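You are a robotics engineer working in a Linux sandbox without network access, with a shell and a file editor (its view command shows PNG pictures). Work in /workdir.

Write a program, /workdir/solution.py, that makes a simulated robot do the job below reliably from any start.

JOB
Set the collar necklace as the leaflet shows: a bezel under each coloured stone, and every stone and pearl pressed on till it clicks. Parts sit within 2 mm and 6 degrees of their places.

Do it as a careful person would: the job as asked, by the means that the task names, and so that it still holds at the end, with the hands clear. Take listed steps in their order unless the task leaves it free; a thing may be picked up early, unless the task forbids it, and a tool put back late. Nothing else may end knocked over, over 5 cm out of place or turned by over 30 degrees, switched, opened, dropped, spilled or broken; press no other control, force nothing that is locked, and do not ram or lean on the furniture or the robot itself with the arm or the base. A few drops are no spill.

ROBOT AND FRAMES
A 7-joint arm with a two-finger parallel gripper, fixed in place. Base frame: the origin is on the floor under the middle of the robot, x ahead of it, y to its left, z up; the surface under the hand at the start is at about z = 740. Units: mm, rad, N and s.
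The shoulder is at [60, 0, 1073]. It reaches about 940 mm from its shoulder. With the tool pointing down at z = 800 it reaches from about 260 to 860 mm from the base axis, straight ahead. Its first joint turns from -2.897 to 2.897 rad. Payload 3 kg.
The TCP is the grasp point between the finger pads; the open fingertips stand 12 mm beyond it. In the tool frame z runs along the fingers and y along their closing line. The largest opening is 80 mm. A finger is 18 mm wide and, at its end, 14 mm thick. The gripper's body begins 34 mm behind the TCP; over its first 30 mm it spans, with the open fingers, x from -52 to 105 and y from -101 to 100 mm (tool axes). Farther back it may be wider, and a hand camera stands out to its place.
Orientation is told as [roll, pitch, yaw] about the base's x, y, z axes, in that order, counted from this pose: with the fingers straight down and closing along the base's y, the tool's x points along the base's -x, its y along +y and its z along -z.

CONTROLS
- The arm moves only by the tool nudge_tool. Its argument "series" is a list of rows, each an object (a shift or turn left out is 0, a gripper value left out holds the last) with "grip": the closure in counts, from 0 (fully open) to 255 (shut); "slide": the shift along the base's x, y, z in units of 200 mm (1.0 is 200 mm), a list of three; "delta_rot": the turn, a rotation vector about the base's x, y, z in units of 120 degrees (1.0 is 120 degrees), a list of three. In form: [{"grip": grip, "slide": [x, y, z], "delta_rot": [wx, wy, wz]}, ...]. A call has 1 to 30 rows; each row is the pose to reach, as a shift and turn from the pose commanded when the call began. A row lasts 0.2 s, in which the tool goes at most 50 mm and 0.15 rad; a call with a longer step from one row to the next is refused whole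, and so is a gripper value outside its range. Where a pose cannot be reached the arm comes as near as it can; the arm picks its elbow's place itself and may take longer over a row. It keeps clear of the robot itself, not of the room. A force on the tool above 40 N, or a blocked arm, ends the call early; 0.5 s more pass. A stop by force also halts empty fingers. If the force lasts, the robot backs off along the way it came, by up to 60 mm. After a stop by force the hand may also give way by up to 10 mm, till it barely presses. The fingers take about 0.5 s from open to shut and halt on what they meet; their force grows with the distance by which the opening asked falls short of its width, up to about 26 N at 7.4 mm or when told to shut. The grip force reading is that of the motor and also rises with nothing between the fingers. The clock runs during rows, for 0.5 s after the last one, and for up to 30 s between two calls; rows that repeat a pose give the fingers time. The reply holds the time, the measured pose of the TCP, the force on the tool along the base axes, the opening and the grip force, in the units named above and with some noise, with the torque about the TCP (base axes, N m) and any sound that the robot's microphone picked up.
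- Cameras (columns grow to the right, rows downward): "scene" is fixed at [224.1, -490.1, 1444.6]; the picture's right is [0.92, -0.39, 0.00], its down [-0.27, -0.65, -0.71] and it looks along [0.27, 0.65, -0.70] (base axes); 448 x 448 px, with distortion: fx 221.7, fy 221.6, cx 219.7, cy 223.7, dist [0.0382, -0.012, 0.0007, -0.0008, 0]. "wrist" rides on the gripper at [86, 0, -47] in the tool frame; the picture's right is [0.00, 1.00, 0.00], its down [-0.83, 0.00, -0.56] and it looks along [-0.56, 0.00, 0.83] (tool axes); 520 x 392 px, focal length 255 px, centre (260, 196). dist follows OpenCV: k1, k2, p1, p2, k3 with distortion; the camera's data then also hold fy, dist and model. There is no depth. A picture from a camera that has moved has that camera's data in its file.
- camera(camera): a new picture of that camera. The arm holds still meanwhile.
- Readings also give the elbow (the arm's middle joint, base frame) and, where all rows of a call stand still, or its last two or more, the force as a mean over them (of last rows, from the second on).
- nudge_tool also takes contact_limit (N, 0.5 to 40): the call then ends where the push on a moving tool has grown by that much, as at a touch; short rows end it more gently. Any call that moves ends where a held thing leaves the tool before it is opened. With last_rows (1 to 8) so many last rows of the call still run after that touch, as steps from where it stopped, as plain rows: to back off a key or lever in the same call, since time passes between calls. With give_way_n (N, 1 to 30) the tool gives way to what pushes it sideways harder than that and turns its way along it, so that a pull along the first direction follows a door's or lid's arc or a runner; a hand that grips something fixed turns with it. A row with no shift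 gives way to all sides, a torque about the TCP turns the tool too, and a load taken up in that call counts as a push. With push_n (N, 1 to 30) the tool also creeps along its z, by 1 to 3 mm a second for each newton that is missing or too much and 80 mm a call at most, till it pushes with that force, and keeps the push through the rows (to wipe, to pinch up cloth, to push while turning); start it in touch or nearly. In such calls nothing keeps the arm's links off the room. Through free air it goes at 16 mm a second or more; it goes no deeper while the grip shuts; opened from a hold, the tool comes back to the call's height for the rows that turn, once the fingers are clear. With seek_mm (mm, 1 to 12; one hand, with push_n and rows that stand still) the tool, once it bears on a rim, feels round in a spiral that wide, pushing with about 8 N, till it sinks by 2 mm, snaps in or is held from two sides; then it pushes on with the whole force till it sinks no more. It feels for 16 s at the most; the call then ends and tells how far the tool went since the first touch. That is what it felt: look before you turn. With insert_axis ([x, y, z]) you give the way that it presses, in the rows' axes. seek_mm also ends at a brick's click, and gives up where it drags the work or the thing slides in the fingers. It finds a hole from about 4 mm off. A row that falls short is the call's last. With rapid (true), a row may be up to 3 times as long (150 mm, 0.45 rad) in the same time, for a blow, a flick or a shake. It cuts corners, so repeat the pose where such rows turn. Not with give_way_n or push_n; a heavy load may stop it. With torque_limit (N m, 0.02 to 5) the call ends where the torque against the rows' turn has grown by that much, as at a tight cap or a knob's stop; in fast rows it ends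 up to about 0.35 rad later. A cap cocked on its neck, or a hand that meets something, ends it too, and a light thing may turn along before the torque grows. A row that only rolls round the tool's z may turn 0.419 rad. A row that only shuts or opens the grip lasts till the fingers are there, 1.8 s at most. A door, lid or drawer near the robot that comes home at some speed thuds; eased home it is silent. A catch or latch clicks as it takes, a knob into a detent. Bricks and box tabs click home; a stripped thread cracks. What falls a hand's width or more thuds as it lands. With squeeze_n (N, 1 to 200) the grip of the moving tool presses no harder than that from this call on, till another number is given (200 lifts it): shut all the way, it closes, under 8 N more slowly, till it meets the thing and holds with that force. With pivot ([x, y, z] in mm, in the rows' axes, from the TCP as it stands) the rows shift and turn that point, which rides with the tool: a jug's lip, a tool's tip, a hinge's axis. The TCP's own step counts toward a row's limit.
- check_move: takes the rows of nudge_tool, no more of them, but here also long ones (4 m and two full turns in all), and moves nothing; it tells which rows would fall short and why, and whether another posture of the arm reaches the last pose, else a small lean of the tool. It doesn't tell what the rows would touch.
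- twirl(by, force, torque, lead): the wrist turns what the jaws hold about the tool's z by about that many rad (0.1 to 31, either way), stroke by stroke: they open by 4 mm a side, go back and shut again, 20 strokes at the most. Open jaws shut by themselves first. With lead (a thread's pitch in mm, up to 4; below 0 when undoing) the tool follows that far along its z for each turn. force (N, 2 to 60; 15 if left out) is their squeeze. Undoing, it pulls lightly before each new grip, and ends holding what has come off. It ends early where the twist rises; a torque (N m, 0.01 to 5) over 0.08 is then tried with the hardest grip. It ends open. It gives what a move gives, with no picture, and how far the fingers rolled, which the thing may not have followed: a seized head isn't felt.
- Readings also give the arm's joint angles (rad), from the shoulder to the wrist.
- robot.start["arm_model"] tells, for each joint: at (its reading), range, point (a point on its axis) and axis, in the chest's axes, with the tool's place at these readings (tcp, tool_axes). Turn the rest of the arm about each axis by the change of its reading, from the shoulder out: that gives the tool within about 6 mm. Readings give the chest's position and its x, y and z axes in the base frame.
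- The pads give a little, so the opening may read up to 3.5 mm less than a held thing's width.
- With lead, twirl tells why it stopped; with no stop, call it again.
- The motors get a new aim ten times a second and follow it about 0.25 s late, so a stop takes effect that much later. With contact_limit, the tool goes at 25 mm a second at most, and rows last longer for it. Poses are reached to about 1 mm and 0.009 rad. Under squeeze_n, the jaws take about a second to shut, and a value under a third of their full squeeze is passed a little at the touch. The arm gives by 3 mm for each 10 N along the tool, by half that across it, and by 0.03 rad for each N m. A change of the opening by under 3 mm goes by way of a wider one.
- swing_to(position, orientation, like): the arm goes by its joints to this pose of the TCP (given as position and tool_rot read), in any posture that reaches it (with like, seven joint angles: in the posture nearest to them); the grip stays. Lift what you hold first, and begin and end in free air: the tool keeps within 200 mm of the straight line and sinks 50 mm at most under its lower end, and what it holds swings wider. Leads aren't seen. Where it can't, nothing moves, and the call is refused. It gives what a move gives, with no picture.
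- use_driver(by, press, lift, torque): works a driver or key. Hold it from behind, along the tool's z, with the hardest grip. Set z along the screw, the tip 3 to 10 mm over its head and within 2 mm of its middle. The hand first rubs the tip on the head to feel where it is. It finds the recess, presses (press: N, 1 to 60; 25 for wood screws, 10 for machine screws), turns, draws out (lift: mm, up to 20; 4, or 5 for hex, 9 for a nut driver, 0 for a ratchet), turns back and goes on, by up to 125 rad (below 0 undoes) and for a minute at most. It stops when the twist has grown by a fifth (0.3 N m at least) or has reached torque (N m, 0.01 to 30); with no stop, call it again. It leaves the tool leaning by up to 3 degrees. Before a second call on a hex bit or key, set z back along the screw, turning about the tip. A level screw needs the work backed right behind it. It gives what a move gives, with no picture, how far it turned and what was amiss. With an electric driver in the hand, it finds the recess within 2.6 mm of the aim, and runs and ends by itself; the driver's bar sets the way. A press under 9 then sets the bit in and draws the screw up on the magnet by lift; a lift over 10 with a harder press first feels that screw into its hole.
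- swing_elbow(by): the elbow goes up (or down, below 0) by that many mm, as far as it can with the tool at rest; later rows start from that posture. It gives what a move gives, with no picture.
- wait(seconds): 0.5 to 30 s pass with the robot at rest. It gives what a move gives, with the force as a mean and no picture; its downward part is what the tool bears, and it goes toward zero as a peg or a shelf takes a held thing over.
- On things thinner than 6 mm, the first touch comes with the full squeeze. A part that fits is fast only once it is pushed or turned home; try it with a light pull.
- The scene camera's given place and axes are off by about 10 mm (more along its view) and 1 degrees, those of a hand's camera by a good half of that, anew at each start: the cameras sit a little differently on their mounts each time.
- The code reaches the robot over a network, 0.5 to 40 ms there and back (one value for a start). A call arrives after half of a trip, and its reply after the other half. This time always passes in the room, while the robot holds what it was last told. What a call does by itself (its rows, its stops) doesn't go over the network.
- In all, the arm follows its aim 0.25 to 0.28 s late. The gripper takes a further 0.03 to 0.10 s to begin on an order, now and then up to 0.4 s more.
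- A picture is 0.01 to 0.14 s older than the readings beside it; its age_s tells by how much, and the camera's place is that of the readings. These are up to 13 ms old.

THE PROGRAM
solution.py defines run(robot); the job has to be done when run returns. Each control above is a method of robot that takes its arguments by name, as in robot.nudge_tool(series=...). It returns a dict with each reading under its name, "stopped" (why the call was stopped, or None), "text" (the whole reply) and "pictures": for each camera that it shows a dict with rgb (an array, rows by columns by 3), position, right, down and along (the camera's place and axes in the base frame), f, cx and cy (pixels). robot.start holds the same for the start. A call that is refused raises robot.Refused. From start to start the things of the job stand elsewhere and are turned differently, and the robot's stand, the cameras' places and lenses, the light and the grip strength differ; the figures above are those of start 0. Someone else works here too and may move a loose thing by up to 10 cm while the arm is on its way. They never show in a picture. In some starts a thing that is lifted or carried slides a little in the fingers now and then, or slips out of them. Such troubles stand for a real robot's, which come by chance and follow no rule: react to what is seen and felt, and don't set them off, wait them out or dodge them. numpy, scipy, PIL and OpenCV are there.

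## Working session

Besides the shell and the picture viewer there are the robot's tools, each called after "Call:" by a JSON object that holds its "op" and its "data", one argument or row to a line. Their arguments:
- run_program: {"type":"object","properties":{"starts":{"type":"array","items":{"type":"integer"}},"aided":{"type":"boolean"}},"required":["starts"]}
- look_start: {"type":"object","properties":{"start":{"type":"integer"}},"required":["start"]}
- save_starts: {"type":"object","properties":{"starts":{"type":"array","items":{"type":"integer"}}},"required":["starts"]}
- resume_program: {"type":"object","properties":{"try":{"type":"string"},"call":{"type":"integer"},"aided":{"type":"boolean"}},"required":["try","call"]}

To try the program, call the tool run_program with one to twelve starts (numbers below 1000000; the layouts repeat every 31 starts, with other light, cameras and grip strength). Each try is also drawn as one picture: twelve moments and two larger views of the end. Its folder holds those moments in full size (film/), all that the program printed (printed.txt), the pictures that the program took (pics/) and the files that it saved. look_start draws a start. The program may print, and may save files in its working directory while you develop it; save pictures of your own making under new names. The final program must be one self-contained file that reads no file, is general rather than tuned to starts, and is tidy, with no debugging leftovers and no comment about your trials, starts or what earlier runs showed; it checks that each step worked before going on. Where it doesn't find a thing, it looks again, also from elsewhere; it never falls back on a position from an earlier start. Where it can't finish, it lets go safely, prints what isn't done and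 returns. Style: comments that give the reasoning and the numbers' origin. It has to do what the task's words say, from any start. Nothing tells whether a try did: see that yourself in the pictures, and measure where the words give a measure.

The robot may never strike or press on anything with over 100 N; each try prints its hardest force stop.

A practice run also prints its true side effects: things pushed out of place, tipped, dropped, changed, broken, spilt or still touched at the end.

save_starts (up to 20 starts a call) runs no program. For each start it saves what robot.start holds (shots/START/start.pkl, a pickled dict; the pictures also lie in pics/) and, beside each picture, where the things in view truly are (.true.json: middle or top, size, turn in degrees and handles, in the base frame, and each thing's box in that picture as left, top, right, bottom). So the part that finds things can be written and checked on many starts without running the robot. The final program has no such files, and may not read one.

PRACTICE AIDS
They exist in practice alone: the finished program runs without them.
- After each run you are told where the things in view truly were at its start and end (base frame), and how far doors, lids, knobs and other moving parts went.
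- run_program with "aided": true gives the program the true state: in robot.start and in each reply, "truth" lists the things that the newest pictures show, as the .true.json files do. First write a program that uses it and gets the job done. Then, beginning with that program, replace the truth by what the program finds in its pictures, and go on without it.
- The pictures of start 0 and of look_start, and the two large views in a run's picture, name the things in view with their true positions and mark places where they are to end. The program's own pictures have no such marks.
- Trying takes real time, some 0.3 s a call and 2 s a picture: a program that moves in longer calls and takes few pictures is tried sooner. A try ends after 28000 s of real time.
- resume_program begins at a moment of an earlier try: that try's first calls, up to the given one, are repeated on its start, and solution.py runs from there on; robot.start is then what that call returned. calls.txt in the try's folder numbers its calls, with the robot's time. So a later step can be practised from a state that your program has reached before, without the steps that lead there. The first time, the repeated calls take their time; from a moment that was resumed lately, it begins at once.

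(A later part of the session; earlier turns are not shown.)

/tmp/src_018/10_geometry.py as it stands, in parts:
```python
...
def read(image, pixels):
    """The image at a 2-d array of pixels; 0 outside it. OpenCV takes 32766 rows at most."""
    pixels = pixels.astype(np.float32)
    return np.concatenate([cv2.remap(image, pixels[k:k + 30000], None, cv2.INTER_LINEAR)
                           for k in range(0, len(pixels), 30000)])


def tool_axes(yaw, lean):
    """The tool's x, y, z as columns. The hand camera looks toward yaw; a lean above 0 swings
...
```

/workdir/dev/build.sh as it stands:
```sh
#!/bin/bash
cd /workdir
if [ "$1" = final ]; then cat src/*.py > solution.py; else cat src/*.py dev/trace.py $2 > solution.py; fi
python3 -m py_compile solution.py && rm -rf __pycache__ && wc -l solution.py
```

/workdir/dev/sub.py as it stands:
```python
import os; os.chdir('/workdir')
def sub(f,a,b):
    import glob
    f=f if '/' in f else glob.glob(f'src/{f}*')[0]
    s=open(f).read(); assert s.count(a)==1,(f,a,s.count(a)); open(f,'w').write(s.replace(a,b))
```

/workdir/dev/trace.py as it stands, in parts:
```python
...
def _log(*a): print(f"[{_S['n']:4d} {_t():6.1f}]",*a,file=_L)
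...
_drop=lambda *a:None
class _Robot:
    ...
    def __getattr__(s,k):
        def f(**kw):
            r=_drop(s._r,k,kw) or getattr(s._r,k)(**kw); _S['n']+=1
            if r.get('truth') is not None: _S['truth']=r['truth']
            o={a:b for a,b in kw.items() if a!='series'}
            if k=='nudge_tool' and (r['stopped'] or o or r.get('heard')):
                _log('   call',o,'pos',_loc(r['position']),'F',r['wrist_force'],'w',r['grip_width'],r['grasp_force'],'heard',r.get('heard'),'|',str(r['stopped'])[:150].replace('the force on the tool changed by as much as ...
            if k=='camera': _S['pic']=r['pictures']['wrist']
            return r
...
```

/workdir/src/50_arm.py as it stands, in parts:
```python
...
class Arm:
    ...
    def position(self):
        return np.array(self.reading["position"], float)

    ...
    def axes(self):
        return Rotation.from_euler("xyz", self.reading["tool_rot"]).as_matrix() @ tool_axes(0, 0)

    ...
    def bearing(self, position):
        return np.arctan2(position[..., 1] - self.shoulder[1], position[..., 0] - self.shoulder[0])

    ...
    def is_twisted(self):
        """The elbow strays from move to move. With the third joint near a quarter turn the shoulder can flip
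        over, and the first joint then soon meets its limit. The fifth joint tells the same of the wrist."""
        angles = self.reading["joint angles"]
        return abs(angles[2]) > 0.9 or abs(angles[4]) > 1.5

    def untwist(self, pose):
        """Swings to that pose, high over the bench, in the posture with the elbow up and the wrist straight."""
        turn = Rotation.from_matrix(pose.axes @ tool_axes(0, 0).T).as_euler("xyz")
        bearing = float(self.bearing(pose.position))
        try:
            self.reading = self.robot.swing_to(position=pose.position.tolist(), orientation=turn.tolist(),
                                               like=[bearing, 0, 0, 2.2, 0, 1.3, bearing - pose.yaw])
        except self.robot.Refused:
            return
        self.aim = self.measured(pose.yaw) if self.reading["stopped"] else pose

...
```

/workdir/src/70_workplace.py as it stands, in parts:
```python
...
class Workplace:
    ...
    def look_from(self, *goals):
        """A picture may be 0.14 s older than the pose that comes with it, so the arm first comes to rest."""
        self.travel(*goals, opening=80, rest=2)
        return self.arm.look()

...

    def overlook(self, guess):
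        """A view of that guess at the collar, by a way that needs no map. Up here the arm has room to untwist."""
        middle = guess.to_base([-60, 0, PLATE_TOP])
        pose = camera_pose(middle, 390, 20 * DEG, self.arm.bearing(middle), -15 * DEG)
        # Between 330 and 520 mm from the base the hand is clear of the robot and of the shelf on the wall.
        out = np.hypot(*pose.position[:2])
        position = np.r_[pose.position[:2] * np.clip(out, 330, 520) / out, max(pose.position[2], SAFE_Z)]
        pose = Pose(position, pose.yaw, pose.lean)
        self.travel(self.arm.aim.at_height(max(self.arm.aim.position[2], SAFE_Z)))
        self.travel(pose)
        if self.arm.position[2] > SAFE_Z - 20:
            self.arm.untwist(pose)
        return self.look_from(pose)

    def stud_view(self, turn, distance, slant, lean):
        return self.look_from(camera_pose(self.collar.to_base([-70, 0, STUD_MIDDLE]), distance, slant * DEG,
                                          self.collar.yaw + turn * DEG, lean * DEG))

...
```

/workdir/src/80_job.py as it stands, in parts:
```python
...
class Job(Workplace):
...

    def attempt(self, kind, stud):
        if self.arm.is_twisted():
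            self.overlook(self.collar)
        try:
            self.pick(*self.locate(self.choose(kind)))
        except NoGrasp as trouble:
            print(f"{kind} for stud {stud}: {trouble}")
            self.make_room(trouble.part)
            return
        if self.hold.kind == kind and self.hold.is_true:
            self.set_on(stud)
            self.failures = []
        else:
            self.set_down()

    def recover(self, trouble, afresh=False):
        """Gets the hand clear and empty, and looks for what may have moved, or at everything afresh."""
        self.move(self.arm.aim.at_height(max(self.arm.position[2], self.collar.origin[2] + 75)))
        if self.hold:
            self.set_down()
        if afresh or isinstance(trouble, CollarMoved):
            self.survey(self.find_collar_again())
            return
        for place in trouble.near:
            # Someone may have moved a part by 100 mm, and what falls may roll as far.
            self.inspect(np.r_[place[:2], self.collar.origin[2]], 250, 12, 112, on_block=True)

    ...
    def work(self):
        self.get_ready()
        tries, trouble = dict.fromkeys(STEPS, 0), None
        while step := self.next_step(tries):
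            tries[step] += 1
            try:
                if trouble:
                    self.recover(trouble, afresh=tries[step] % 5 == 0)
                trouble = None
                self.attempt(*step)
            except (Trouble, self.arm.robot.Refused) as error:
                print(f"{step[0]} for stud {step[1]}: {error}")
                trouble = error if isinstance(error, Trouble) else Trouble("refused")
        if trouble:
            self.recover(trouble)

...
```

```bash
cd /workdir; python3 - <<'E'
exec(open('/workdir/dev/sub.py').read())
sub('70','''    def overlook(self, guess):
        """A view of that guess at the collar, by a way that needs no map. Up here the arm has room to untwist."""
''','''    def rise_over(self, guess):
        """Goes high over that guess at the collar, by a way that needs no map, and untwists the arm there."""
''')
sub('70','''            self.arm.untwist(pose)
        return self.look_from(pose)
''','''            self.arm.untwist(pose)

    def overlook(self, guess):
        self.rise_over(guess)
        return self.look_from()
''')
sub('80','''        if self.arm.is_twisted():
            self.overlook(self.collar)
''','')
sub('80','''            try:
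                if trouble:
''','''            try:
                if self.arm.is_twisted():
                    self.rise_over(self.collar)
                if trouble:
''')
E
cat > dev/twist.py <<'E'

# ---- stress test: flips the shoulder on purpose before every fourth attempt ----
_att=Job.attempt
def _attempt(s,k,n):
    _S['k']=_S.get('k',0)+1
    if _S['k']%4==2:
        s.rise_over(s.collar); a=s.arm; p=a.aim; b=float(a.bearing(p.position)); sg=1 if b>-0.2 else -1
        a.reading=a.robot.swing_to(position=p.position.tolist(),orientation=Rotation.from_matrix(p.axes@tool_axes(0,0).T).as_euler('xyz').tolist(),like=[b+1.7*sg,-0.7,-1.5*sg,2.2,-0.6*sg,1.4,0.5*sg])
        _log('FLIP',a.reading['joint angles'])
    return _att(s,k,n)
Job.attempt=_attempt
E
dev/build.sh x dev/twist.py
```

```text
1849 solution.py
```

Call:
{"op": "run_program", "data": {
  "starts": [93,104],
  "aided": true
}}

```text
start 93: the program ran to its end; ended at 582 s after 448 calls; force stops 0; side effects: none; picture: runs/022_start93/film.png
truly, at the start (base frame, mm): bezel middle [637.0, 100.0, 744.0], turned 79.0 degrees; bezel middle [571.0, 175.0, 750.0], turned 33.0 degrees; bezel middle [176.0, 783.0, 744.0], turned 81.0 degrees; large bezel middle [474.0, 173.0, 750.0], turned 26.0 degrees; bezel middle [642.0, 290.0, 748.0], turned 47.0 degrees; bezel middle [127.0, 471.0, 744.0], turned 114.0 degrees; bezel middle [543.0, 113.0, 750.0], turned 51.0 degrees; snap stone middle [179.0, 500.0, 755.0], turned -109.0 degrees; snap stone middle [6.0, 662.0, 749.0], turned -98.0 degrees; snap stone middle [302.0, 619.0, 755.0], turned -64.0 degrees; large snap stone middle [385.0, 177.0, 749.0], turned 15.0 degrees; snap stone middle [690.0, 142.0, 749.0],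 turned 110.0 degrees; snap stone middle [107.0, 753.0, 749.0], turned -36.0 degrees; snap stone middle [330.0, 256.0, 749.0], turned -107.0 degrees; snap pearl middle [487.0, 279.0, 748.0], turned -26.0 degrees; snap pearl middle [186.0, 545.0, 753.0], turned 121.0 degrees
truly, at the end (base frame, mm): bezel middle [363.0, 324.0, 770.0], turned 69.0 degrees; bezel middle [295.0, 423.0, 770.0], turned 35.0 degrees; bezel middle [301.0, 465.0, 770.0], turned 141.0 degrees; large bezel middle [329.0, 348.0, 770.0], turned -63.0 degrees; bezel middle [304.0, 382.0, 770.0], turned 151.0 degrees; bezel middle [404.0, 316.0, 770.0], turned 115.0 degrees; bezel middle [444.0, 322.0, 770.0], turned 0.0 degrees; snap stone middle [301.0, 464.0, 778.0], turned -109.0 degrees; snap stone middle [404.0, 315.0, 778.0], turned -108.0 degrees; snap stone middle [363.0, 324.0, 778.0], turned -93.0 degrees; large snap stone middle [328.0, 348.0, 779.0], turned 14.0 degrees; snap stone middle [304.0, 382.0, 778.0], turned 110.0 degrees; snap stone middle [295.0, 423.0, 778.0], turned -25.0 degrees; snap stone middle [445.0, 322.0, 778.0], turned -107.0 degrees; snap pearl middle [328.0, 439.0, 776.0], turned -76.0 degrees; snap pearl middle [420.0, 348.0, 776.0], turned 170.0 degrees
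silver bezel for stud 4: the arm doesn't get to the stud
pearl for stud 9: it is no longer there
18 of 18 parts are set.
wall 607 sim 582.4

start 104: the program ran to its end; ended at 872 s after 622 calls; force stops 0; side effects: none; picture: runs/022_start104/film.png
truly, at the start (base frame, mm): bezel middle [693.0, -6.0, 744.0], turned -67.0 degrees; bezel middle [619.0, -75.0, 750.0], turned -85.0 degrees; bezel middle [476.0, 469.0, 750.0], turned -5.0 degrees; large bezel middle [445.0, -11.0, 749.0], turned -129.0 degrees; bezel middle [606.0, -202.0, 750.0], turned -95.0 degrees; bezel middle [541.0, 496.0, 750.0], turned 71.0 degrees; bezel middle [724.0, -267.0, 744.0], turned -126.0 degrees; snap stone middle [594.0, 543.0, 755.0], turned -41.0 degrees; snap stone middle [431.0, 489.0, 749.0], turned 157.0 degrees; snap stone middle [684.0, 483.0, 749.0], turned -1.0 degrees; large snap stone middle [676.0, -183.0, 749.0], turned 128.0 degrees; snap stone middle [544.0, -259.0, 749.0], turned -24.0 degrees; snap stone middle [511.0, 592.0, 749.0], turned -1.0 degrees; snap stone middle [400.0, -83.0, 749.0], turned -128.0 degrees; snap pearl middle [544.0, -51.0, 753.0], turned -81.0 degrees; snap pearl middle [454.0, 598.0, 747.0], turned 50.0 degrees
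truly, at the end (base frame, mm): bezel middle [541.0, 266.0, 770.0], turned -18.0 degrees; bezel middle [509.0, 88.0, 770.0], turned -85.0 degrees; bezel middle [543.0, 63.0, 770.0], turned -16.0 degrees; large bezel middle [478.0, 164.0, 770.0], turned -160.0 degrees; bezel middle [486.0, 122.0, 770.0], turned -116.0 degrees; bezel middle [508.0, 240.0, 770.0], turned 71.0 degrees; bezel middle [486.0, 205.0, 770.0], turned -36.0 degrees; snap stone middle [541.0, 265.0, 778.0], turned -41.0 degrees; snap stone middle [509.0, 88.0, 778.0], turned 147.0 degrees; snap stone middle [486.0, 123.0, 778.0], turned -41.0 degrees; large snap stone middle [478.0, 164.0, 779.0], turned 128.0 degrees; snap stone middle [485.0, 205.0, 778.0], turned 20.0 degrees; snap stone middle [507.0, 241.0, 778.0], turned 9.0 degrees; snap stone middle [542.0, 63.0, 778.0], turned -128.0 degrees; snap pearl middle [514.0, 141.0, 776.0], turned -83.0 degrees; snap pearl middle [542.0, 229.0, 776.0], turned -1.0 degrees
silver bezel for stud 4: the arm doesn't get to the stud
silver bezel for stud 4: the arm doesn't get to the stud
silver bezel for stud 4: the arm doesn't get to the stud
silver bezel for stud 4: the arm doesn't get to the stud
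silver bezel for stud 4: the arm doesn't get to the stud
silver bezel for stud 4: the arm doesn't get to the stud
silver bezel for stud 4: the arm doesn't get to the stud
silver bezel for stud 4: the arm doesn't get to the stud
silver bezel for stud 4: the arm doesn't get to the stud
teal stone for stud 4: it is no longer there
18 of 18 parts are set.
wall 884 sim 871.6
```

```bash
cd /workdir; grep -h "FLIP\|untwist\|SHORT\|OFF AIM\|!!\|survey" runs/022_start104/log.txt | cut -c1-260 | sed -n 5,24p; n=$(grep -n "get to the stud" runs/022_start104/log.txt | sed -n 2p | cut -d: -f1); sed -n "$((n-14)),$((n+3))p" runs/022_start104/log.txt | cut -c1-260; grep -h -B6 -A5 "no longer there" runs/022_start*/log.txt | cut -c1-200
```

```text
[  79  106.4]   untwist [1.915, -0.988, -1.246, 2.176, -0.756, 1.677, 0.675] -> [0.337, -0.168, -0.002, 2.238, 0.0, 1.335, -0.003] err [-0.2 -0.  -0.5] None
[ 135  178.4]   untwist [0.951, -0.208, -0.583, 2.239, -0.105, 1.34, 0.091] -> [0.333, -0.171, 0.002, 2.241, -0.002, 1.333, -0.003] err [ 0.3 -0.2 -0.2] None
[ 136  181.7] FLIP [1.908, -0.956, -1.251, 2.176, -0.733, 1.662, 0.668]
[ 146  196.8]    SHORT ['out of reach, approached as far as the arm can: row 13 (row 13: joint 1, 7 at its end (1 is at the shoulder); short by 35.0 mm and 0.087 rad)'] [2.85, -0.401, -2.555, 2.447, -0.545, 0.412, 2.073]
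[ 146  196.8] !! silver bezel for stud 4: the arm doesn't get to the stud
[ 148  201.5]   untwist [2.41, 0.326, -2.154, 2.231, 0.239, 1.37, -0.218] -> [2.41, 0.326, -2.154, 2.231, 0.239, 1.37, -0.218] err [ 0.6 -1.8  1.4] None
[ 162  220.0]    SHORT ['out of reach, approached as far as the arm can: row 11 (row 11: joint 1, 7 at its end (1 is at the shoulder); short by 24.0 mm and 0.14 rad)'] [2.862, -0.38, -2.55, 2.482, -0.571, 0.396, 2.073]
[ 162  220.0] !! silver bezel for stud 4: the arm doesn't get to the stud
[ 164  224.6]   untwist [2.463, 0.3, -2.192, 2.231, 0.211, 1.358, -0.185] -> [2.463, 0.3, -2.192, 2.231, 0.211, 1.358, -0.185] err [1.5 0.3 0.3] None
[ 179  243.6]    SHORT ['out of reach, approached as far as the arm can: row 11 (row 11: joint 1, 7 at its end (1 is at the shoulder); short by 23.0 mm and 0.14 rad)'] [2.862, -0.377, -2.55, 2.484, -0.565, 0.4, 2.066]
[ 179  243.6] !! silver bezel for stud 4: the arm doesn't get to the stud
[ 181  248.2]   untwist [2.463, 0.304, -2.192, 2.232, 0.216, 1.365, -0.183] -> [2.463, 0.304, -2.192, 2.232, 0.216, 1.365, -0.183] err [-0.8  0.6  0. ] None
[ 194  267.0]    SHORT ['out of reach, approached as far as the arm can: row 11 (row 11: joint 1, 7 at its end (1 is at the shoulder); short by 22.0 mm and 0.122 rad)'] [2.854, -0.394, -2.539, 2.47, -0.555, 0.403, 2.066]
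[ 194  267.0] !! silver bezel for stud 4: the arm doesn't get to the stud
[ 196  271.6]   untwist [2.428, 0.332, -2.166, 2.238, 0.241, 1.365, -0.208] -> [2.428, 0.332, -2.166, 2.238, 0.241, 1.365, -0.208] err [-1.3  0.2  1.5] None
[ 204  285.2]   untwist [1.15, -0.25, -0.775, 2.239, -0.157, 1.346, 0.138] -> [0.339, -0.169, -0.002, 2.236, 0.0, 1.339, 0.003] err [0.1 0.1 0.2] None
[ 230  311.4] survey 13 cpu 29
[ 233  339.6]   untwist [0.098, -0.178, 0.232, 2.244, 0.031, 1.33, -0.026] -> [0.265, -0.173, 0.068, 2.241, 0.01, 1.333, -0.007] err [-0.3  0.   0. ] None
[ 234  342.9] FLIP [1.904, -0.953, -1.25, 2.182, -0.735, 1.655, 0.667]
[ 245  356.6]    SHORT ['out of reach, approached as far as the arm can: row 11 (row 11: joint 1, 7 at its end (1 is at the shoulder); short by 23.0 mm and 0.14 rad)'] [2.854, -0.38, -2.539, 2.482, -0.567, 0.396, 2.068]
[ 146  196.8]    SHORT ['out of reach, approached as far as the arm can: row 13 (row 13: joint 1, 7 at its end (1 is at the shoulder); short by 35.0 mm and 0.087 rad)'] [2.85, -0.401, -2.555, 2.447, -0.545, 0.412, 2.073]
[ 146  196.8] !! silver bezel for stud 4: the arm doesn't get to the stud
[ 148  201.5]   untwist [2.41, 0.326, -2.154, 2.231, 0.239, 1.37, -0.218] -> [2.41, 0.326, -2.154, 2.231, 0.239, 1.37, -0.218] err [ 0.6 -1.8  1.4] None
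[ 149  202.3]   set down [-107.2, -204.7, 20.0] yaw 19 lean -0
[ 151  204.6]    call {'contact_limit': 3} pos [-106.7, -204.4, 20.5] F [0.0, 0.0, -0.3] w 26.9 45.1 heard None | None
[ 153  208.2] == silver bezel 4
[ 155  210.2]   inspect [-106.4, -204.4, 9.5] 150 1 cpu 0.4 [('silver bezel', 1.12, 0), ('pearl', 0.8, 3)]
[ 155  210.2]   grasp  ('[-105.7, -204.5, 20.0] yaw 0 lean 0', 8.0)
[ 157  212.1]   study silver bezel [-105.7, -204.4, 9.8] tilt 1 sc 1.02 TRUE bezel d=[-0.7, -0.6, 0.4] tilt=0 z=[746.0, 753.0] 2
[ 157  212.1]   grasp  ('[-105.8, -204.4, 20.3] yaw 0 lean 1', 8.0)
[ 159  213.7]    call {'contact_limit': 4} pos [-105.6, -204.2, 30.6] F [0.8, -0.2, -0.7] w 35.2 0.1 heard None | None
[ 160  214.4]    call {'contact_limit': 4} pos [-105.7, -205.3, 20.8] F [1.2, -0.8, 0.4] w 35.2 0.1 heard None | None
[ 161  217.1]   holds 25.4 off [0.1, 0.0, 11.1] axis [-0.0, -0.02, -1.0] true=True
[ 162  220.0]    SHORT ['out of reach, approached as far as the arm can: row 11 (row 11: joint 1, 7 at its end (1 is at the shoulder); short by 24.0 mm and 0.14 rad)'] [2.862, -0.38, -2.55, 2.482, -0.571, 0.396, 2.073]
[ 162  220.0] !! silver bezel for stud 4: the arm doesn't get to the stud
[ 164  224.6]   untwist [2.463, 0.3, -2.192, 2.231, 0.211, 1.358, -0.185] -> [2.463, 0.3, -2.192, 2.231, 0.211, 1.358, -0.185] err [1.5 0.3 0.3] None
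[ 165  225.4]   set down [-106.3, -204.4, 20.8] yaw 19 lean 0
[ 167  227.7]    call {'contact_limit': 3} pos [-105.5, -204.1, 20.9] F [-0.2, -0.7, -0.1] w 25.4 44.7 heard None | None
[ 432  631.6]    call {'contact_limit': 9} pos [-104.8, -40.5, 48.7] F [0.1, 0.0, -0.3] w 18.2 45.2 heard snap | stopped in row 5: CONTACT
[ 432  633.3]   pressed True off [-0.4, 0.1, 0.8] [-104.5, -40.7, 48.8] yaw -40 lean -0 TRUE snap stone d=[-0.5, -0.1, 0.6] tilt=3 z=[769.0, 787.0]
[ 437  643.7]   untwist [2.45, 0.311, -2.187, 2.238, 0.223, 1.36, -0.204] -> [0.337, -0.173, -0.002, 2.241, 0.0, 1.333, 0.002] err [-0.1 -0.2  0.3] None
[ 437  643.7] == teal stone 4
[ 439  647.3]   inspect [-46.6, -423.0, 8.7] 150 1 cpu 0.3 [('teal stone', 0.59, 2)]
[ 439  647.3]   grasp  ('[-46.2, -423.0, 19.7] yaw 0 lean 2', 8.0)
[ 441  649.1] !! teal stone for stud 4: it is no longer there
[ 444  651.6]   inspect [-45.9, -423.0, 0.0] 250 1 cpu 0.5 [('teal stone', 0.45, 2)]
[ 444  651.6] == teal stone 4
[ 446  653.6]   inspect [-8.1, -478.7, 8.9] 150 1 cpu 0.3 [('teal stone', 0.56, 3)]
[ 446  653.6]   grasp  ('[-7.6, -478.6, 19.8] yaw 0 lean 3', 8.0)
[ 448  655.4]   study teal stone [-7.1, -478.7, 9.0] tilt 3 sc 0.52 TRUE snap stone d=[-0.3, -0.3, 0.2] tilt=0 z=[740.0, 757.0] 2
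--
[ 375  487.6]   pressed True off [0.8, -0.4, 0.3] [-76.1, -23.3, 44.2] yaw 0 lean 0 TRUE snap stone d=[-6.5, -33.5, 2.6] tilt=0 z=[769.0, 786.0]
[ 380  493.7]   untwist [0.562, -0.199, 0.319, 2.255, 0.058, 1.337, -0.052] -> [0.874, -0.192, 0.026, 2.26, 0.007, 1.337, -0.005] err [ 0.1 -0.1  0.2] None
[ 381  496.6] FLIP [2.258, -0.614, -1.189, 2.232, -0.485, 1.47, 0.442]
[ 381  496.6] == pearl 9
[ 383  500.9]   inspect [-88.7, 374.8, 12.7] 150 1 cpu 0.4 [('pearl', 0.93, 0)]
[ 383  500.9]   grasp  ('[-88.5, 374.8, 21.0] yaw 0 lean 0', 8.0)
[ 385  502.8] !! pearl for stud 9: it is no longer there
[ 388  505.4]   inspect [-88.5, 374.8, 0.0] 250 1 cpu 0.5 [('pearl', 0.81, 1)]
[ 388  505.4] == pearl 9
[ 390  507.4]   inspect [-123.9, 297.2, 12.7] 150 1 cpu 0.4 [('pearl', 0.93, 1)]
[ 390  507.4]   grasp  ('[-123.9, 297.6, 21.2] yaw 0 lean 0', 8.0)
[ 392  509.4]   study pearl [-123.9, 297.6, 12.8] tilt 3 sc 0.92 TRUE snap pearl d=[0.7, -0.8, 0.2] tilt=0 z=[746.0, 759.0] 2
```

```bash
cd /workdir; python3 - <<'E'
exec(open('/workdir/dev/sub.py').read())
sub('80','''                if self.arm.is_twisted():
                    self.rise_over(self.collar)
''','')
sub('80','''    def attempt(self, kind, stud):
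''','''    def attempt(self, kind, stud):
        self.mind_posture()
''')
sub('80','''self.collar.origin[2] + 75)))
''','''self.collar.origin[2] + 75)))
        self.mind_posture()
''')
sub('70','''    def overlook(self, guess):
''','''    def mind_posture(self):
        if self.arm.is_twisted():
            self.rise_over(self.collar)

    def overlook(self, guess):
''')
sub('50','''        """Swings to that pose, high over the bench, in the posture with the elbow up and the wrist straight."""
''','''        """Swings to that pose, high over the bench, in the posture with the elbow up and the wrist straight.
        If the swing is refused, the arm can still work as it is, and a later one is tried."""
''')
sub('/workdir/dev/trace.py','''            r=_drop(s._r,k,kw) or getattr(s._r,k)(**kw); _S['n']+=1
''','''            try: r=_drop(s._r,k,kw) or getattr(s._r,k)(**kw); _S['n']+=1
            except s.Refused as e: _log('REFUSED',k,e); raise
''')
E
dev/build.sh
```

```text
1844 solution.py
```

Call:
{"op": "run_program", "data": {
  "starts": [101,94,105,108,124,125,127,129,131,133,136,138],
  "aided": true
}}

```text
start 101: the program ran to its end; ended at 533 s after 427 calls; force stops 0; side effects: none; picture: runs/023_start101/film.png
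truly, at the start (base frame, mm): bezel middle [638.0, -59.0, 750.0], turned -55.0 degrees; bezel middle [721.0, -64.0, 750.0], turned 113.0 degrees; bezel middle [711.0, 378.0, 748.0], turned 162.0 degrees; large bezel middle [709.0, -267.0, 747.0], turned 77.0 degrees; bezel middle [682.0, -320.0, 744.0], turned 173.0 degrees; bezel middle [775.0, 422.0, 744.0], turned -46.0 degrees; bezel middle [532.0, -204.0, 750.0], turned 163.0 degrees; snap stone middle [467.0, 391.0, 749.0], turned -81.0 degrees; snap stone middle [687.0, 492.0, 755.0], turned -21.0 degrees; snap stone middle [547.0, 449.0, 755.0], turned -113.0 degrees; large snap stone middle [558.0, -319.0, 749.0], turned 63.0 degrees; snap stone middle [649.0, -128.0, 755.0], turned 93.0 degrees; snap stone middle [727.0, 540.0, 749.0], turned -164.0 degrees; snap stone middle [481.0, -125.0, 749.0], turned -96.0 degrees; snap pearl middle [478.0, -75.0, 747.0], turned 36.0 degrees; snap pearl middle [567.0, 332.0, 753.0], turned -32.0 degrees
truly, at the end (base frame, mm): bezel middle [537.0, 73.0, 770.0], turned 26.0 degrees; bezel middle [558.0, 37.0, 770.0], turned 111.0 degrees; bezel middle [593.0, 13.0, 770.0], turned 112.0 degrees; large bezel middle [528.0, 114.0, 770.0], turned 80.0 degrees; bezel middle [591.0, 215.0, 770.0], turned -137.0 degrees; bezel middle [558.0, 190.0, 770.0], turned -15.0 degrees; bezel middle [535.0, 155.0, 770.0], turned 84.0 degrees; snap stone middle [593.0, 13.0, 778.0], turned -80.0 degrees; snap stone middle [559.0, 37.0, 778.0], turned -30.0 degrees; snap stone middle [535.0, 155.0, 778.0], turned -80.0 degrees; large snap stone middle [528.0, 114.0, 779.0], turned 65.0 degrees; snap stone middle [536.0, 73.0, 778.0], turned 53.0 degrees; snap stone middle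 [557.0, 190.0, 778.0], turned -154.0 degrees; snap stone middle [591.0, 215.0, 778.0], turned -97.0 degrees; snap pearl middle [564.0, 91.0, 776.0], turned 36.0 degrees; snap pearl middle [593.0, 50.0, 776.0], turned 17.0 degrees
18 of 18 parts are set.
wall 647 sim 532.6

start 94: the program ran to its end; ended at 506 s after 392 calls; force stops 0; side effects: none; picture: runs/023_start94/film.png
truly, at the start (base frame, mm): bezel middle [512.0, -321.0, 744.0], turned 23.0 degrees; bezel middle [604.0, -61.0, 749.0], turned 79.0 degrees; bezel middle [383.0, 398.0, 747.0], turned 133.0 degrees; large bezel middle [603.0, -322.0, 744.0], turned 88.0 degrees; bezel middle [365.0, -178.0, 744.0], turned 38.0 degrees; bezel middle [572.0, 291.0, 750.0], turned 9.0 degrees; bezel middle [641.0, -240.0, 744.0], turned 96.0 degrees; snap stone middle [652.0, 388.0, 749.0], turned -172.0 degrees; snap stone middle [605.0, 558.0, 749.0], turned 100.0 degrees; snap stone middle [593.0, 391.0, 755.0], turned -73.0 degrees; large snap stone middle [368.0, -252.0, 749.0], turned 58.0 degrees; snap stone middle [480.0, -187.0, 755.0], turned -175.0 degrees; snap stone middle [657.0, 534.0, 749.0], turned -96.0 degrees; snap stone middle [539.0, -185.0, 755.0], turned -70.0 degrees; snap pearl middle [553.0, -67.0, 753.0], turned -108.0 degrees; snap pearl middle [383.0, 329.0, 747.0], turned -46.0 degrees
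truly, at the end (base frame, mm): bezel middle [436.0, 154.0, 770.0], turned -56.0 degrees; bezel middle [457.0, 190.0, 770.0], turned 118.0 degrees; bezel middle [493.0, 13.0, 770.0], turned 84.0 degrees; large bezel middle [429.0, 113.0, 770.0], turned 88.0 degrees; bezel middle [436.0, 71.0, 770.0], turned 118.0 degrees; bezel middle [459.0, 37.0, 770.0], turned 10.0 degrees; bezel middle [491.0, 214.0, 770.0], turned 126.0 degrees; snap stone middle [491.0, 215.0, 778.0], turned -172.0 degrees; snap stone middle [459.0, 37.0, 778.0], turned 101.0 degrees; snap stone middle [435.0, 154.0, 778.0], turned -33.0 degrees; large snap stone middle [428.0, 113.0, 779.0], turned 59.0 degrees; snap stone middle [436.0, 72.0, 778.0], turned 154.0 degrees; snap stone middle [457.0, 190.0, 778.0], turned -94.0 degrees; snap stone middle [493.0, 13.0, 778.0], turned -70.0 degrees; snap pearl middle [464.0, 90.0, 776.0], turned -108.0 degrees; snap pearl middle [493.0, 49.0, 776.0], turned 5.0 degrees
18 of 18 parts are set.
wall 605 sim 506.4

start 105: the program ran to its end; ended at 454 s after 340 calls; force stops 0; side effects: none; picture: runs/023_start105/film.png
truly, at the start (base frame, mm): bezel middle [641.0, 387.0, 744.0], turned -126.0 degrees; bezel middle [748.0, 312.0, 744.0], turned -28.0 degrees; bezel middle [299.0, 749.0, 744.0], turned -75.0 degrees; large bezel middle [472.0, 211.0, 747.0], turned 128.0 degrees; bezel middle [693.0, 259.0, 750.0], turned 72.0 degrees; bezel middle [83.0, 648.0, 748.0], turned -170.0 degrees; bezel middle [759.0, 205.0, 744.0], turned 127.0 degrees; snap stone middle [137.0, 666.0, 755.0], turned 138.0 degrees; snap stone middle [197.0, 726.0, 755.0], turned 129.0 degrees; snap stone middle [182.0, 627.0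, 755.0], turned -175.0 degrees; large snap stone middle [665.0, 198.0, 755.0], turned -2.0 degrees; snap stone middle [376.0, 276.0, 749.0], turned -60.0 degrees; snap stone middle [83.0, 573.0, 749.0], turned -100.0 degrees; snap stone middle [724.0, 79.0, 749.0], turned 156.0 degrees; snap pearl middle [597.0, 355.0, 753.0], turned 117.0 degrees; snap pearl middle [146.0, 540.0, 747.0], turned -83.0 degrees
truly, at the end (base frame, mm): bezel middle [398.0, 360.0, 770.0], turned -47.0 degrees; bezel middle [331.0, 459.0, 770.0], turned -30.0 degrees; bezel middle [481.0, 358.0, 770.0], turned -95.0 degrees; large bezel middle [364.0, 384.0, 770.0], turned 119.0 degrees; bezel middle [340.0, 418.0, 770.0], turned -6.0 degrees; bezel middle [439.0, 352.0, 770.0], turned 97.0 degrees; bezel middle [336.0, 500.0, 770.0], turned 176.0 degrees; snap stone middle [480.0, 357.0, 778.0], turned 138.0 degrees; snap stone middle [330.0, 458.0, 778.0], turned 149.0 degrees; snap stone middle [340.0, 417.0, 778.0], turned -134.0 degrees; large snap stone middle [364.0, 383.0, 779.0], turned -1.0 degrees; snap stone middle [398.0, 360.0, 778.0], turned -132.0 degrees; snap stone middle [439.0, 351.0, 778.0], turned -109.0 degrees; snap stone middle [336.0, 499.0, 778.0], turned 155.0 degrees; snap pearl middle [405.0, 392.0, 776.0], turned 117.0 degrees; snap pearl middle [363.0, 474.0, 776.0], turned 110.0 degrees
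teal stone for stud 2: it is no longer there
18 of 18 parts are set.
wall 556 sim 453.9

start 108: the program ran to its end; ended at 594 s after 445 calls; force stops 0; side effects: none; picture: runs/023_start108/film.png
truly, at the start (base frame, mm): bezel middle [817.0, 346.0, 744.0], turned 73.0 degrees; bezel middle [691.0, 420.0, 744.0], turned -135.0 degrees; bezel middle [104.0, 626.0, 744.0], turned 62.0 degrees; large bezel middle [725.0, 347.0, 749.0], turned 57.0 degrees; bezel middle [757.0, 159.0, 744.0], turned 8.0 degrees; bezel middle [76.0, 692.0, 744.0], turned 48.0 degrees; bezel middle [618.0, 403.0, 748.0], turned -87.0 degrees; snap stone middle [266.0, 519.0, 752.0], turned -17.0 degrees; snap stone middle [278.0, 764.0, 755.0], turned 35.0 degrees; snap stone middle [337.0, 653.0, 755.0], turned 83.0 degrees; large snap stone middle [704.0, 223.0, 755.0], turned -78.0 degrees; snap stone middle [688.0, 308.0, 755.0], turned 71.0 degrees; snap stone middle [347.0, 780.0, 749.0], turned 65.0 degrees; snap stone middle [485.0, 233.0, 749.0], turned 168.0 degrees; snap pearl middle [525.0, 325.0, 747.0], turned 58.0 degrees
truly, at the end (base frame, mm): bezel middle [434.0, 395.0, 770.0], turned 153.0 degrees; bezel middle [475.0, 386.0, 770.0], turned -135.0 degrees; bezel middle [376.0, 453.0, 770.0], turned -18.0 degrees; large bezel middle [399.0, 418.0, 770.0], turned -22.0 degrees; bezel middle [372.0, 535.0, 770.0], turned 58.0 degrees; bezel middle [366.0, 494.0, 770.0], turned 48.0 degrees; bezel middle [516.0, 393.0, 770.0], turned -74.0 degrees; snap stone middle [516.0, 393.0, 778.0], turned -20.0 degrees; snap stone middle [475.0, 386.0, 778.0], turned 26.0 degrees; snap stone middle [434.0, 395.0, 778.0], turned 53.0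 degrees; large snap stone middle [399.0, 418.0, 779.0], turned -78.0 degrees; snap stone middle [375.0, 453.0, 778.0], turned 101.0 degrees; snap stone middle [366.0, 493.0, 778.0], turned 75.0 degrees; snap stone middle [372.0, 535.0, 778.0], turned 167.0 degrees; snap pearl middle [441.0, 427.0, 776.0], turned 12.0 degrees; snap pearl middle [490.0, 419.0, 776.0], turned -46.0 degrees
18 of 18 parts are set.
wall 701 sim 593.9

start 124: the program ran to its end; ended at 500 s after 375 calls; force stops 0; side effects: none; picture: runs/023_start124/film.png
truly, at the start (base frame, mm): bezel middle [637.0, 100.0, 744.0], turned 79.0 degrees; bezel middle [571.0, 175.0, 750.0], turned 33.0 degrees; bezel middle [176.0, 783.0, 744.0], turned 81.0 degrees; large bezel middle [474.0, 173.0, 750.0], turned 26.0 degrees; bezel middle [642.0, 290.0, 748.0], turned 47.0 degrees; bezel middle [127.0, 471.0, 744.0], turned 114.0 degrees; bezel middle [543.0, 113.0, 750.0], turned 51.0 degrees; snap stone middle [179.0, 500.0, 755.0], turned -109.0 degrees; snap stone middle [6.0, 662.0, 749.0], turned -98.0 degrees; snap stone middle [302.0, 619.0, 755.0], turned -64.0 degrees; large snap stone middle [385.0, 177.0, 749.0], turned 15.0 degrees; snap stone middle [690.0, 142.0, 749.0], turned 110.0 degrees; snap stone middle [107.0, 753.0, 749.0], turned -36.0 degrees; snap stone middle [330.0, 256.0, 749.0], turned -107.0 degrees; snap pearl middle [487.0, 279.0, 748.0], turned -26.0 degrees; snap pearl middle [186.0, 545.0, 753.0], turned 121.0 degrees
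truly, at the end (base frame, mm): bezel middle [364.0, 324.0, 770.0], turned 79.0 degrees; bezel middle [295.0, 423.0, 770.0], turned 33.0 degrees; bezel middle [301.0, 465.0, 770.0], turned 132.0 degrees; large bezel middle [329.0, 348.0, 770.0], turned 26.0 degrees; bezel middle [304.0, 382.0, 770.0], turned -34.0 degrees; bezel middle [404.0, 316.0, 770.0], turned 115.0 degrees; bezel middle [446.0, 322.0, 770.0], turned -10.0 degrees; snap stone middle [445.0, 322.0, 778.0], turned -109.0 degrees; snap stone middle [404.0, 315.0, 778.0], turned -108.0 degrees; snap stone middle [363.0, 324.0, 778.0], turned -103.0 degrees; large snap stone middle [328.0, 348.0, 779.0], turned 13.0 degrees; snap stone middle [305.0, 382.0, 778.0], turned 151.0 degrees; snap stone middle [295.0, 423.0, 778.0], turned -23.0 degrees; snap stone middle [301.0, 464.0, 778.0], turned -106.0 degrees; snap pearl middle [328.0, 439.0, 776.0], turned -30.0 degrees; snap pearl middle [420.0, 348.0, 776.0], turned 168.0 degrees
18 of 18 parts are set.
wall 626 sim 500.4

start 125: the program ran to its end; ended at 499 s after 400 calls; force stops 0; side effects: none; picture: runs/023_start125/film.png
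truly, at the start (base frame, mm): bezel middle [604.0, -61.0, 749.0], turned 79.0 degrees; bezel middle [383.0, 398.0, 747.0], turned 133.0 degrees; bezel middle [572.0, 291.0, 750.0], turned 9.0 degrees; snap stone middle [652.0, 388.0, 749.0], turned -172.0 degrees; snap stone middle [605.0, 558.0, 749.0], turned 100.0 degrees; snap stone middle [593.0, 391.0, 755.0], turned -73.0 degrees; large snap stone middle [368.0, -252.0, 749.0], turned 58.0 degrees; snap stone middle [657.0, 534.0, 749.0], turned -96.0 degrees; snap pearl middle [553.0, -67.0, 753.0], turned -108.0 degrees; snap pearl middle [383.0, 329.0, 747.0], turned -46.0 degrees; snap pearl middle [420.0, 544.0, 747.0], turned 48.0 degrees; snap pearl middle [388.0, 445.0, 747.0], turned 93.0 degrees; collar necklace middle [503.0, 115.0, 769.0], turned -90.0 degrees; setting block middle [505.0, 115.0, 756.0], turned -90.0 degrees; bead board middle [500.0, 390.0, 743.0], turned -90.0 degrees; leaflet middle [753.0, 39.0, 873.0], turned -86.0 degrees
truly, at the end (base frame, mm): bezel middle [436.0, 155.0, 770.0], turned -56.0 degrees; bezel middle [458.0, 191.0, 770.0], turned 128.0 degrees; bezel middle [493.0, 13.0, 770.0], turned 74.0 degrees; large bezel middle [427.0, 114.0, 770.0], turned 178.0 degrees; bezel middle [436.0, 73.0, 770.0], turned 118.0 degrees; bezel middle [459.0, 38.0, 770.0], turned 9.0 degrees; bezel middle [491.0, 216.0, 770.0], turned 136.0 degrees; snap stone middle [491.0, 215.0, 778.0], turned -172.0 degrees; snap stone middle [459.0, 38.0, 778.0], turned 100.0 degrees; snap stone middle [435.0, 155.0, 778.0], turned -43.0 degrees; large snap stone middle [428.0, 114.0, 779.0], turned 59.0 degrees; snap stone middle [436.0, 73.0, 778.0], turned 144.0 degrees; snap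 stone middle [457.0, 190.0, 778.0], turned -95.0 degrees; snap stone middle [492.0, 13.0, 778.0], turned -70.0 degrees; snap pearl middle [464.0, 91.0, 776.0], turned -108.0 degrees; snap pearl middle [493.0, 50.0, 776.0], turned 4.0 degrees
18 of 18 parts are set.
wall 598 sim 499.2

start 127: the program ran to its end; ended at 560 s after 430 calls; force stops 0; side effects: none; picture: runs/023_start127/film.png
truly, at the start (base frame, mm): bezel middle [579.0, -302.0, 744.0], turned 75.0 degrees; bezel middle [722.0, -184.0, 750.0], turned -102.0 degrees; bezel middle [619.0, 348.0, 750.0], turned -145.0 degrees; large bezel middle [595.0, -368.0, 744.0], turned -79.0 degrees; bezel middle [757.0, -127.0, 750.0], turned -154.0 degrees; bezel middle [685.0, 456.0, 747.0], turned 88.0 degrees; snap stone middle [674.0, 364.0, 755.0], turned -160.0 degrees; snap stone middle [593.0, 227.0, 751.0], turned 0.0 degrees; snap stone middle [863.0, 292.0, 749.0], turned 126.0 degrees; large snap stone middle [550.0, -204.0, 749.0], turned 142.0 degrees; snap stone middle [681.0, -111.0, 755.0], turned 61.0 degrees; snap stone middle [712.0, 344.0, 755.0], turned -113.0 degrees; snap stone middle [635.0, -307.0, 755.0], turned 134.0 degrees; snap pearl middle [831.0, -331.0, 747.0], turned -156.0 degrees; snap pearl middle [800.0, 242.0, 753.0], turned -99.0 degrees; snap pearl middle [568.0, 267.0, 747.0], turned -96.0 degrees
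truly, at the end (base frame, mm): bezel middle [635.0, 105.0, 770.0], turned -6.0 degrees; bezel middle [658.0, -12.0, 770.0], turned -104.0 degrees; bezel middle [693.0, -37.0, 770.0], turned 156.0 degrees; large bezel middle [629.0, 63.0, 770.0], turned -168.0 degrees; bezel middle [636.0, 22.0, 770.0], turned -73.0 degrees; bezel middle [658.0, 140.0, 770.0], turned 87.0 degrees; bezel middle [691.0, 165.0, 770.0], turned -83.0 degrees; snap stone middle [693.0, -37.0, 778.0], turned -159.0 degrees; snap stone middle [659.0, -13.0, 778.0], turned -5.0 degrees; snap stone middle [635.0, 105.0, 778.0], turned 143.0 degrees; large snap stone middle [628.0, 64.0, 779.0], turned 143.0 degrees; snap stone middle [636.0, 23.0, 778.0], turned 31.0 degrees; snap stone middle [657.0, 140.0, 778.0], turned -101.0 degrees; snap stone middle [691.0, 165.0, 778.0], turned 135.0 degrees; snap pearl middle [692.0, 129.0, 776.0], turned 153.0 degrees; snap pearl middle [663.0, 87.0, 776.0], turned 68.0 degrees
truly, parts that move: white carton back bottom flap turns from 90 (shut) to 0 (open) degrees: 0 at the start, 0 to 0 on the way, 0 at the end; white carton left bottom flap turns from 90 (shut) to 0 (open) degrees: 0 at the start, 0 to 0 on the way, 0 at the end; white carton front bottom flap turns from 90 (shut) to 0 (open) degrees: 0 at the start, 0 to 0 on the way, 0 at the end
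18 of 18 parts are set.
wall 683 sim 559.5

start 129: the program ran to its end; ended at 631 s after 477 calls; force stops 0; side effects: none; picture: runs/023_start129/film.png
truly, at the start (base frame, mm): bezel middle [636.0, 214.0, 750.0], turned 72.0 degrees; bezel middle [797.0, 278.0, 748.0], turned -56.0 degrees; bezel middle [96.0, 710.0, 744.0], turned -142.0 degrees; large bezel middle [719.0, 173.0, 750.0], turned -168.0 degrees; bezel middle [746.0, 81.0, 744.0], turned -52.0 degrees; bezel middle [168.0, 578.0, 744.0], turned 111.0 degrees; bezel middle [805.0, 346.0, 744.0], turned -113.0 degrees; snap stone middle [404.0, 736.0, 749.0], turned 51.0 degrees; snap stone middle [232.0, 803.0, 749.0], turned -94.0 degrees; snap stone middle [413.0, 669.0, 749.0], turned 166.0 degrees; large snap stone middle [525.0, 227.0, 751.0], turned -70.0 degrees; snap stone middle [682.0, 235.0, 755.0], turned -136.0 degrees; snap stone middle [381.0, 639.0, 755.0], turned -1.0 degrees; snap stone middle [882.0, 253.0, 749.0], turned -121.0 degrees; snap pearl middle [597.0, 144.0, 747.0], turned 130.0 degrees; snap pearl middle [331.0, 636.0, 753.0], turned 100.0 degrees
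truly, at the end (base frame, mm): bezel middle [552.0, 358.0, 770.0], turned 23.0 degrees; bezel middle [402.0, 458.0, 770.0], turned -34.0 degrees; bezel middle [411.0, 417.0, 770.0], turned 168.0 degrees; large bezel middle [435.0, 383.0, 770.0], turned -170.0 degrees; bezel middle [469.0, 360.0, 770.0], turned 28.0 degrees; bezel middle [509.0, 350.0, 770.0], turned 112.0 degrees; bezel middle [407.0, 499.0, 770.0], turned -67.0 degrees; snap stone middle [551.0, 357.0, 778.0], turned 51.0 degrees; snap stone middle [401.0, 458.0, 778.0], turned -122.0 degrees; snap stone middle [411.0, 417.0, 778.0], turned -154.0 degrees; large snap stone middle [434.0, 383.0, 779.0], turned -72.0 degrees; snap stone middle [469.0, 360.0, 778.0], turned -175.0 degrees; snap stone middle [510.0, 351.0, 778.0], turned -10.0 degrees; snap stone middle [407.0, 499.0, 778.0], turned -123.0 degrees; snap pearl middle [443.0, 425.0, 776.0], turned 129.0 degrees; snap pearl middle [476.0, 392.0, 776.0], turned 101.0 degrees
large gold bezel for stud 3: it is no longer there
18 of 18 parts are set.
wall 717 sim 631.1

start 131: the program ran to its end; ended at 483 s after 387 calls; force stops 0; side effects: none; picture: runs/023_start131/film.png
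truly, at the start (base frame, mm): bezel middle [441.0, 98.0, 744.0], turned -77.0 degrees; bezel middle [655.0, 211.0, 750.0], turned -66.0 degrees; bezel middle [124.0, 562.0, 750.0], turned -134.0 degrees; large bezel middle [594.0, 73.0, 747.0], turned -35.0 degrees; bezel middle [321.0, 188.0, 744.0], turned 120.0 degrees; bezel middle [114.0, 445.0, 748.0], turned -55.0 degrees; bezel middle [528.0, 267.0, 750.0], turned -105.0 degrees; snap stone middle [170.0, 752.0, 749.0], turned 126.0 degrees; snap stone middle [-4.0, 526.0, 749.0], turned -57.0 degrees; snap stone middle [-17.0, 604.0, 749.0], turned -10.0 degrees; large snap stone middle [600.0, 174.0, 755.0], turned 120.0 degrees; snap stone middle [586.0, 333.0, 749.0], turned -1.0 degrees; snap stone middle [10.0, 642.0, 749.0], turned -107.0 degrees; snap stone middle [424.0, 213.0, 755.0], turned 133.0 degrees; snap pearl middle [692.0, 167.0, 747.0], turned 46.0 degrees; snap pearl middle [179.0, 663.0, 753.0], turned 166.0 degrees
truly, at the end (base frame, mm): bezel middle [327.0, 289.0, 770.0], turned 3.0 degrees; bezel middle [368.0, 279.0, 770.0], turned -65.0 degrees; bezel middle [265.0, 429.0, 770.0], turned -84.0 degrees; large bezel middle [292.0, 313.0, 770.0], turned -34.0 degrees; bezel middle [410.0, 287.0, 770.0], turned 61.0 degrees; bezel middle [260.0, 387.0, 770.0], turned -54.0 degrees; bezel middle [269.0, 346.0, 770.0], turned 176.0 degrees; snap stone middle [266.0, 429.0, 778.0], turned 127.0 degrees; snap stone middle [368.0, 280.0, 778.0], turned -68.0 degrees; snap stone middle [328.0, 289.0, 778.0], turned -40.0 degrees; large snap stone middle [293.0, 312.0, 779.0], turned 120.0 degrees; snap stone middle [269.0, 347.0, 778.0], turned 10.0 degrees; snap stone middle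 [260.0, 387.0, 778.0], turned -97.0 degrees; snap stone middle [410.0, 287.0, 778.0], turned 133.0 degrees; snap pearl middle [292.0, 404.0, 776.0], turned 65.0 degrees; snap pearl middle [301.0, 354.0, 776.0], turned 166.0 degrees
18 of 18 parts are set.
wall 584 sim 483.2

start 133: the program ran to its end; ended at 516 s after 409 calls; force stops 0; side effects: none; picture: runs/023_start133/film.png
truly, at the start (base frame, mm): bezel middle [695.0, 203.0, 750.0], turned 54.0 degrees; bezel middle [508.0, 262.0, 750.0], turned -111.0 degrees; bezel middle [196.0, 454.0, 749.0], turned -139.0 degrees; large bezel middle [713.0, 278.0, 744.0], turned -28.0 degrees; bezel middle [546.0, 221.0, 750.0], turned -55.0 degrees; bezel middle [271.0, 724.0, 744.0], turned -94.0 degrees; bezel middle [786.0, 236.0, 744.0], turned 171.0 degrees; snap stone middle [222.0, 694.0, 755.0], turned -56.0 degrees; snap stone middle [174.0, 407.0, 749.0], turned 139.0 degrees; snap stone middle [86.0, 721.0, 749.0], turned -32.0 degrees; large snap stone middle [589.0, 76.0, 755.0], turned -60.0 degrees; snap stone middle [569.0, 286.0, 755.0], turned 34.0 degrees; snap stone middle [108.0, 531.0, 755.0], turned -26.0 degrees; snap stone middle [608.0, 329.0, 752.0], turned -130.0 degrees; snap pearl middle [484.0, 149.0, 753.0], turned -35.0 degrees; snap pearl middle [134.0, 629.0, 753.0], turned 120.0 degrees
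truly, at the end (base frame, mm): bezel middle [305.0, 383.0, 770.0], turned -47.0 degrees; bezel middle [404.0, 316.0, 770.0], turned -90.0 degrees; bezel middle [445.0, 322.0, 770.0], turned 172.0 degrees; large bezel middle [328.0, 348.0, 770.0], turned -27.0 degrees; bezel middle [363.0, 325.0, 770.0], turned 25.0 degrees; bezel middle [295.0, 423.0, 770.0], turned -94.0 degrees; bezel middle [301.0, 465.0, 770.0], turned -139.0 degrees; snap stone middle [445.0, 322.0, 778.0], turned -56.0 degrees; snap stone middle [404.0, 315.0, 778.0], turned 139.0 degrees; snap stone middle [305.0, 382.0, 778.0], turned -22.0 degrees; large snap stone middle [328.0, 348.0, 779.0], turned -61.0 degrees; snap stone middle [363.0, 324.0, 778.0], turned -5.0 degrees; snap stone middle [295.0, 423.0, 778.0], turned -16.0 degrees; snap stone middle [301.0, 464.0, 778.0], turned -142.0 degrees; snap pearl middle [370.0, 357.0, 776.0], turned -34.0 degrees; snap pearl middle [328.0, 439.0, 776.0], turned 70.0 degrees
18 of 18 parts are set.
wall 638 sim 515.7

start 136: the program ran to its end; ended at 471 s after 367 calls; force stops 0; side effects: none; picture: runs/023_start136/film.png
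truly, at the start (base frame, mm): bezel middle [641.0, 387.0, 744.0], turned -126.0 degrees; bezel middle [748.0, 312.0, 744.0], turned -28.0 degrees; bezel middle [299.0, 749.0, 744.0], turned -75.0 degrees; large bezel middle [472.0, 211.0, 747.0], turned 128.0 degrees; bezel middle [693.0, 259.0, 750.0], turned 72.0 degrees; bezel middle [83.0, 648.0, 748.0], turned -170.0 degrees; bezel middle [759.0, 205.0, 744.0], turned 127.0 degrees; snap stone middle [137.0, 666.0, 755.0], turned 138.0 degrees; snap stone middle [197.0, 726.0, 755.0], turned 129.0 degrees; snap stone middle [182.0, 627.0, 755.0], turned -175.0 degrees; large snap stone middle [665.0, 198.0, 755.0], turned -2.0 degrees; snap stone middle [376.0, 276.0, 749.0], turned -60.0 degrees; snap stone middle [83.0, 573.0, 749.0], turned -100.0 degrees; snap stone middle [724.0, 79.0, 749.0], turned 156.0 degrees; snap pearl middle [597.0, 355.0, 753.0], turned 117.0 degrees; snap pearl middle [352.0, 716.0, 747.0], turned 100.0 degrees
truly, at the end (base frame, mm): bezel middle [481.0, 358.0, 770.0], turned -176.0 degrees; bezel middle [330.0, 458.0, 770.0], turned -28.0 degrees; bezel middle [337.0, 500.0, 770.0], turned 16.0 degrees; large bezel middle [364.0, 384.0, 770.0], turned 129.0 degrees; bezel middle [398.0, 360.0, 770.0], turned 153.0 degrees; bezel middle [438.0, 351.0, 770.0], turned 107.0 degrees; bezel middle [340.0, 418.0, 770.0], turned 46.0 degrees; snap stone middle [480.0, 357.0, 778.0], turned 138.0 degrees; snap stone middle [330.0, 458.0, 778.0], turned 139.0 degrees; snap stone middle [340.0, 417.0, 778.0], turned -134.0 degrees; large snap stone middle [364.0, 383.0, 779.0], turned -1.0 degrees; snap stone middle [398.0, 360.0, 778.0], turned -79.0 degrees; snap stone middle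 [439.0, 351.0, 778.0], turned -109.0 degrees; snap stone middle [336.0, 499.0, 778.0], turned 155.0 degrees; snap pearl middle [405.0, 392.0, 776.0], turned 117.0 degrees; snap pearl middle [363.0, 474.0, 776.0], turned 100.0 degrees
18 of 18 parts are set.
wall 579 sim 471.3

start 138: the program ran to its end; ended at 520 s after 413 calls; force stops 0; side effects: none; picture: runs/023_start138/film.png
truly, at the start (base frame, mm): bezel middle [638.0, 127.0, 748.0], turned 83.0 degrees; bezel middle [678.0, 424.0, 744.0], turned 180.0 degrees; bezel middle [282.0, 792.0, 750.0], turned 33.0 degrees; large bezel middle [653.0, 245.0, 750.0], turned 27.0 degrees; bezel middle [716.0, 326.0, 750.0], turned 162.0 degrees; bezel middle [72.0, 687.0, 744.0], turned 23.0 degrees; bezel middle [569.0, 209.0, 750.0], turned -41.0 degrees; snap stone middle [161.0, 771.0, 749.0], turned 8.0 degrees; snap stone middle [226.0, 481.0, 749.0], turned -101.0 degrees; snap stone middle [547.0, 571.0, 749.0], turned -128.0 degrees; large snap stone middle [783.0, 202.0, 749.0], turned -146.0 degrees; snap stone middle [790.0, 290.0, 751.0], turned -64.0 degrees; snap stone middle [357.0, 698.0, 755.0], turned 54.0 degrees; snap stone middle [449.0, 279.0, 749.0], turned 80.0 degrees; snap pearl middle [733.0, 163.0, 747.0], turned -21.0 degrees; snap pearl middle [173.0, 673.0, 753.0], turned -130.0 degrees
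truly, at the end (base frame, mm): bezel middle [375.0, 453.0, 770.0], turned 162.0 degrees; bezel middle [475.0, 387.0, 770.0], turned -180.0 degrees; bezel middle [372.0, 535.0, 770.0], turned 84.0 degrees; large bezel middle [399.0, 419.0, 770.0], turned -63.0 degrees; bezel middle [434.0, 395.0, 770.0], turned -119.0 degrees; bezel middle [366.0, 493.0, 770.0], turned 53.0 degrees; bezel middle [516.0, 393.0, 770.0], turned -101.0 degrees; snap stone middle [372.0, 535.0, 778.0], turned 8.0 degrees; snap stone middle [474.0, 386.0, 778.0], turned -111.0 degrees; snap stone middle [434.0, 395.0, 778.0], turned -168.0 degrees; large snap stone middle [399.0, 418.0, 779.0], turned -145.0 degrees; snap stone middle [375.0, 453.0, 778.0], turned -32.0 degrees; snap stone middle [366.0, 493.0, 778.0], turned 63.0 degrees; snap stone middle [516.0, 393.0, 778.0], turned 80.0 degrees; snap pearl middle [398.0, 510.0, 776.0], turned -72.0 degrees; snap pearl middle [407.0, 460.0, 776.0], turned -131.0 degrees
18 of 18 parts are set.
wall 630 sim 520.0
```

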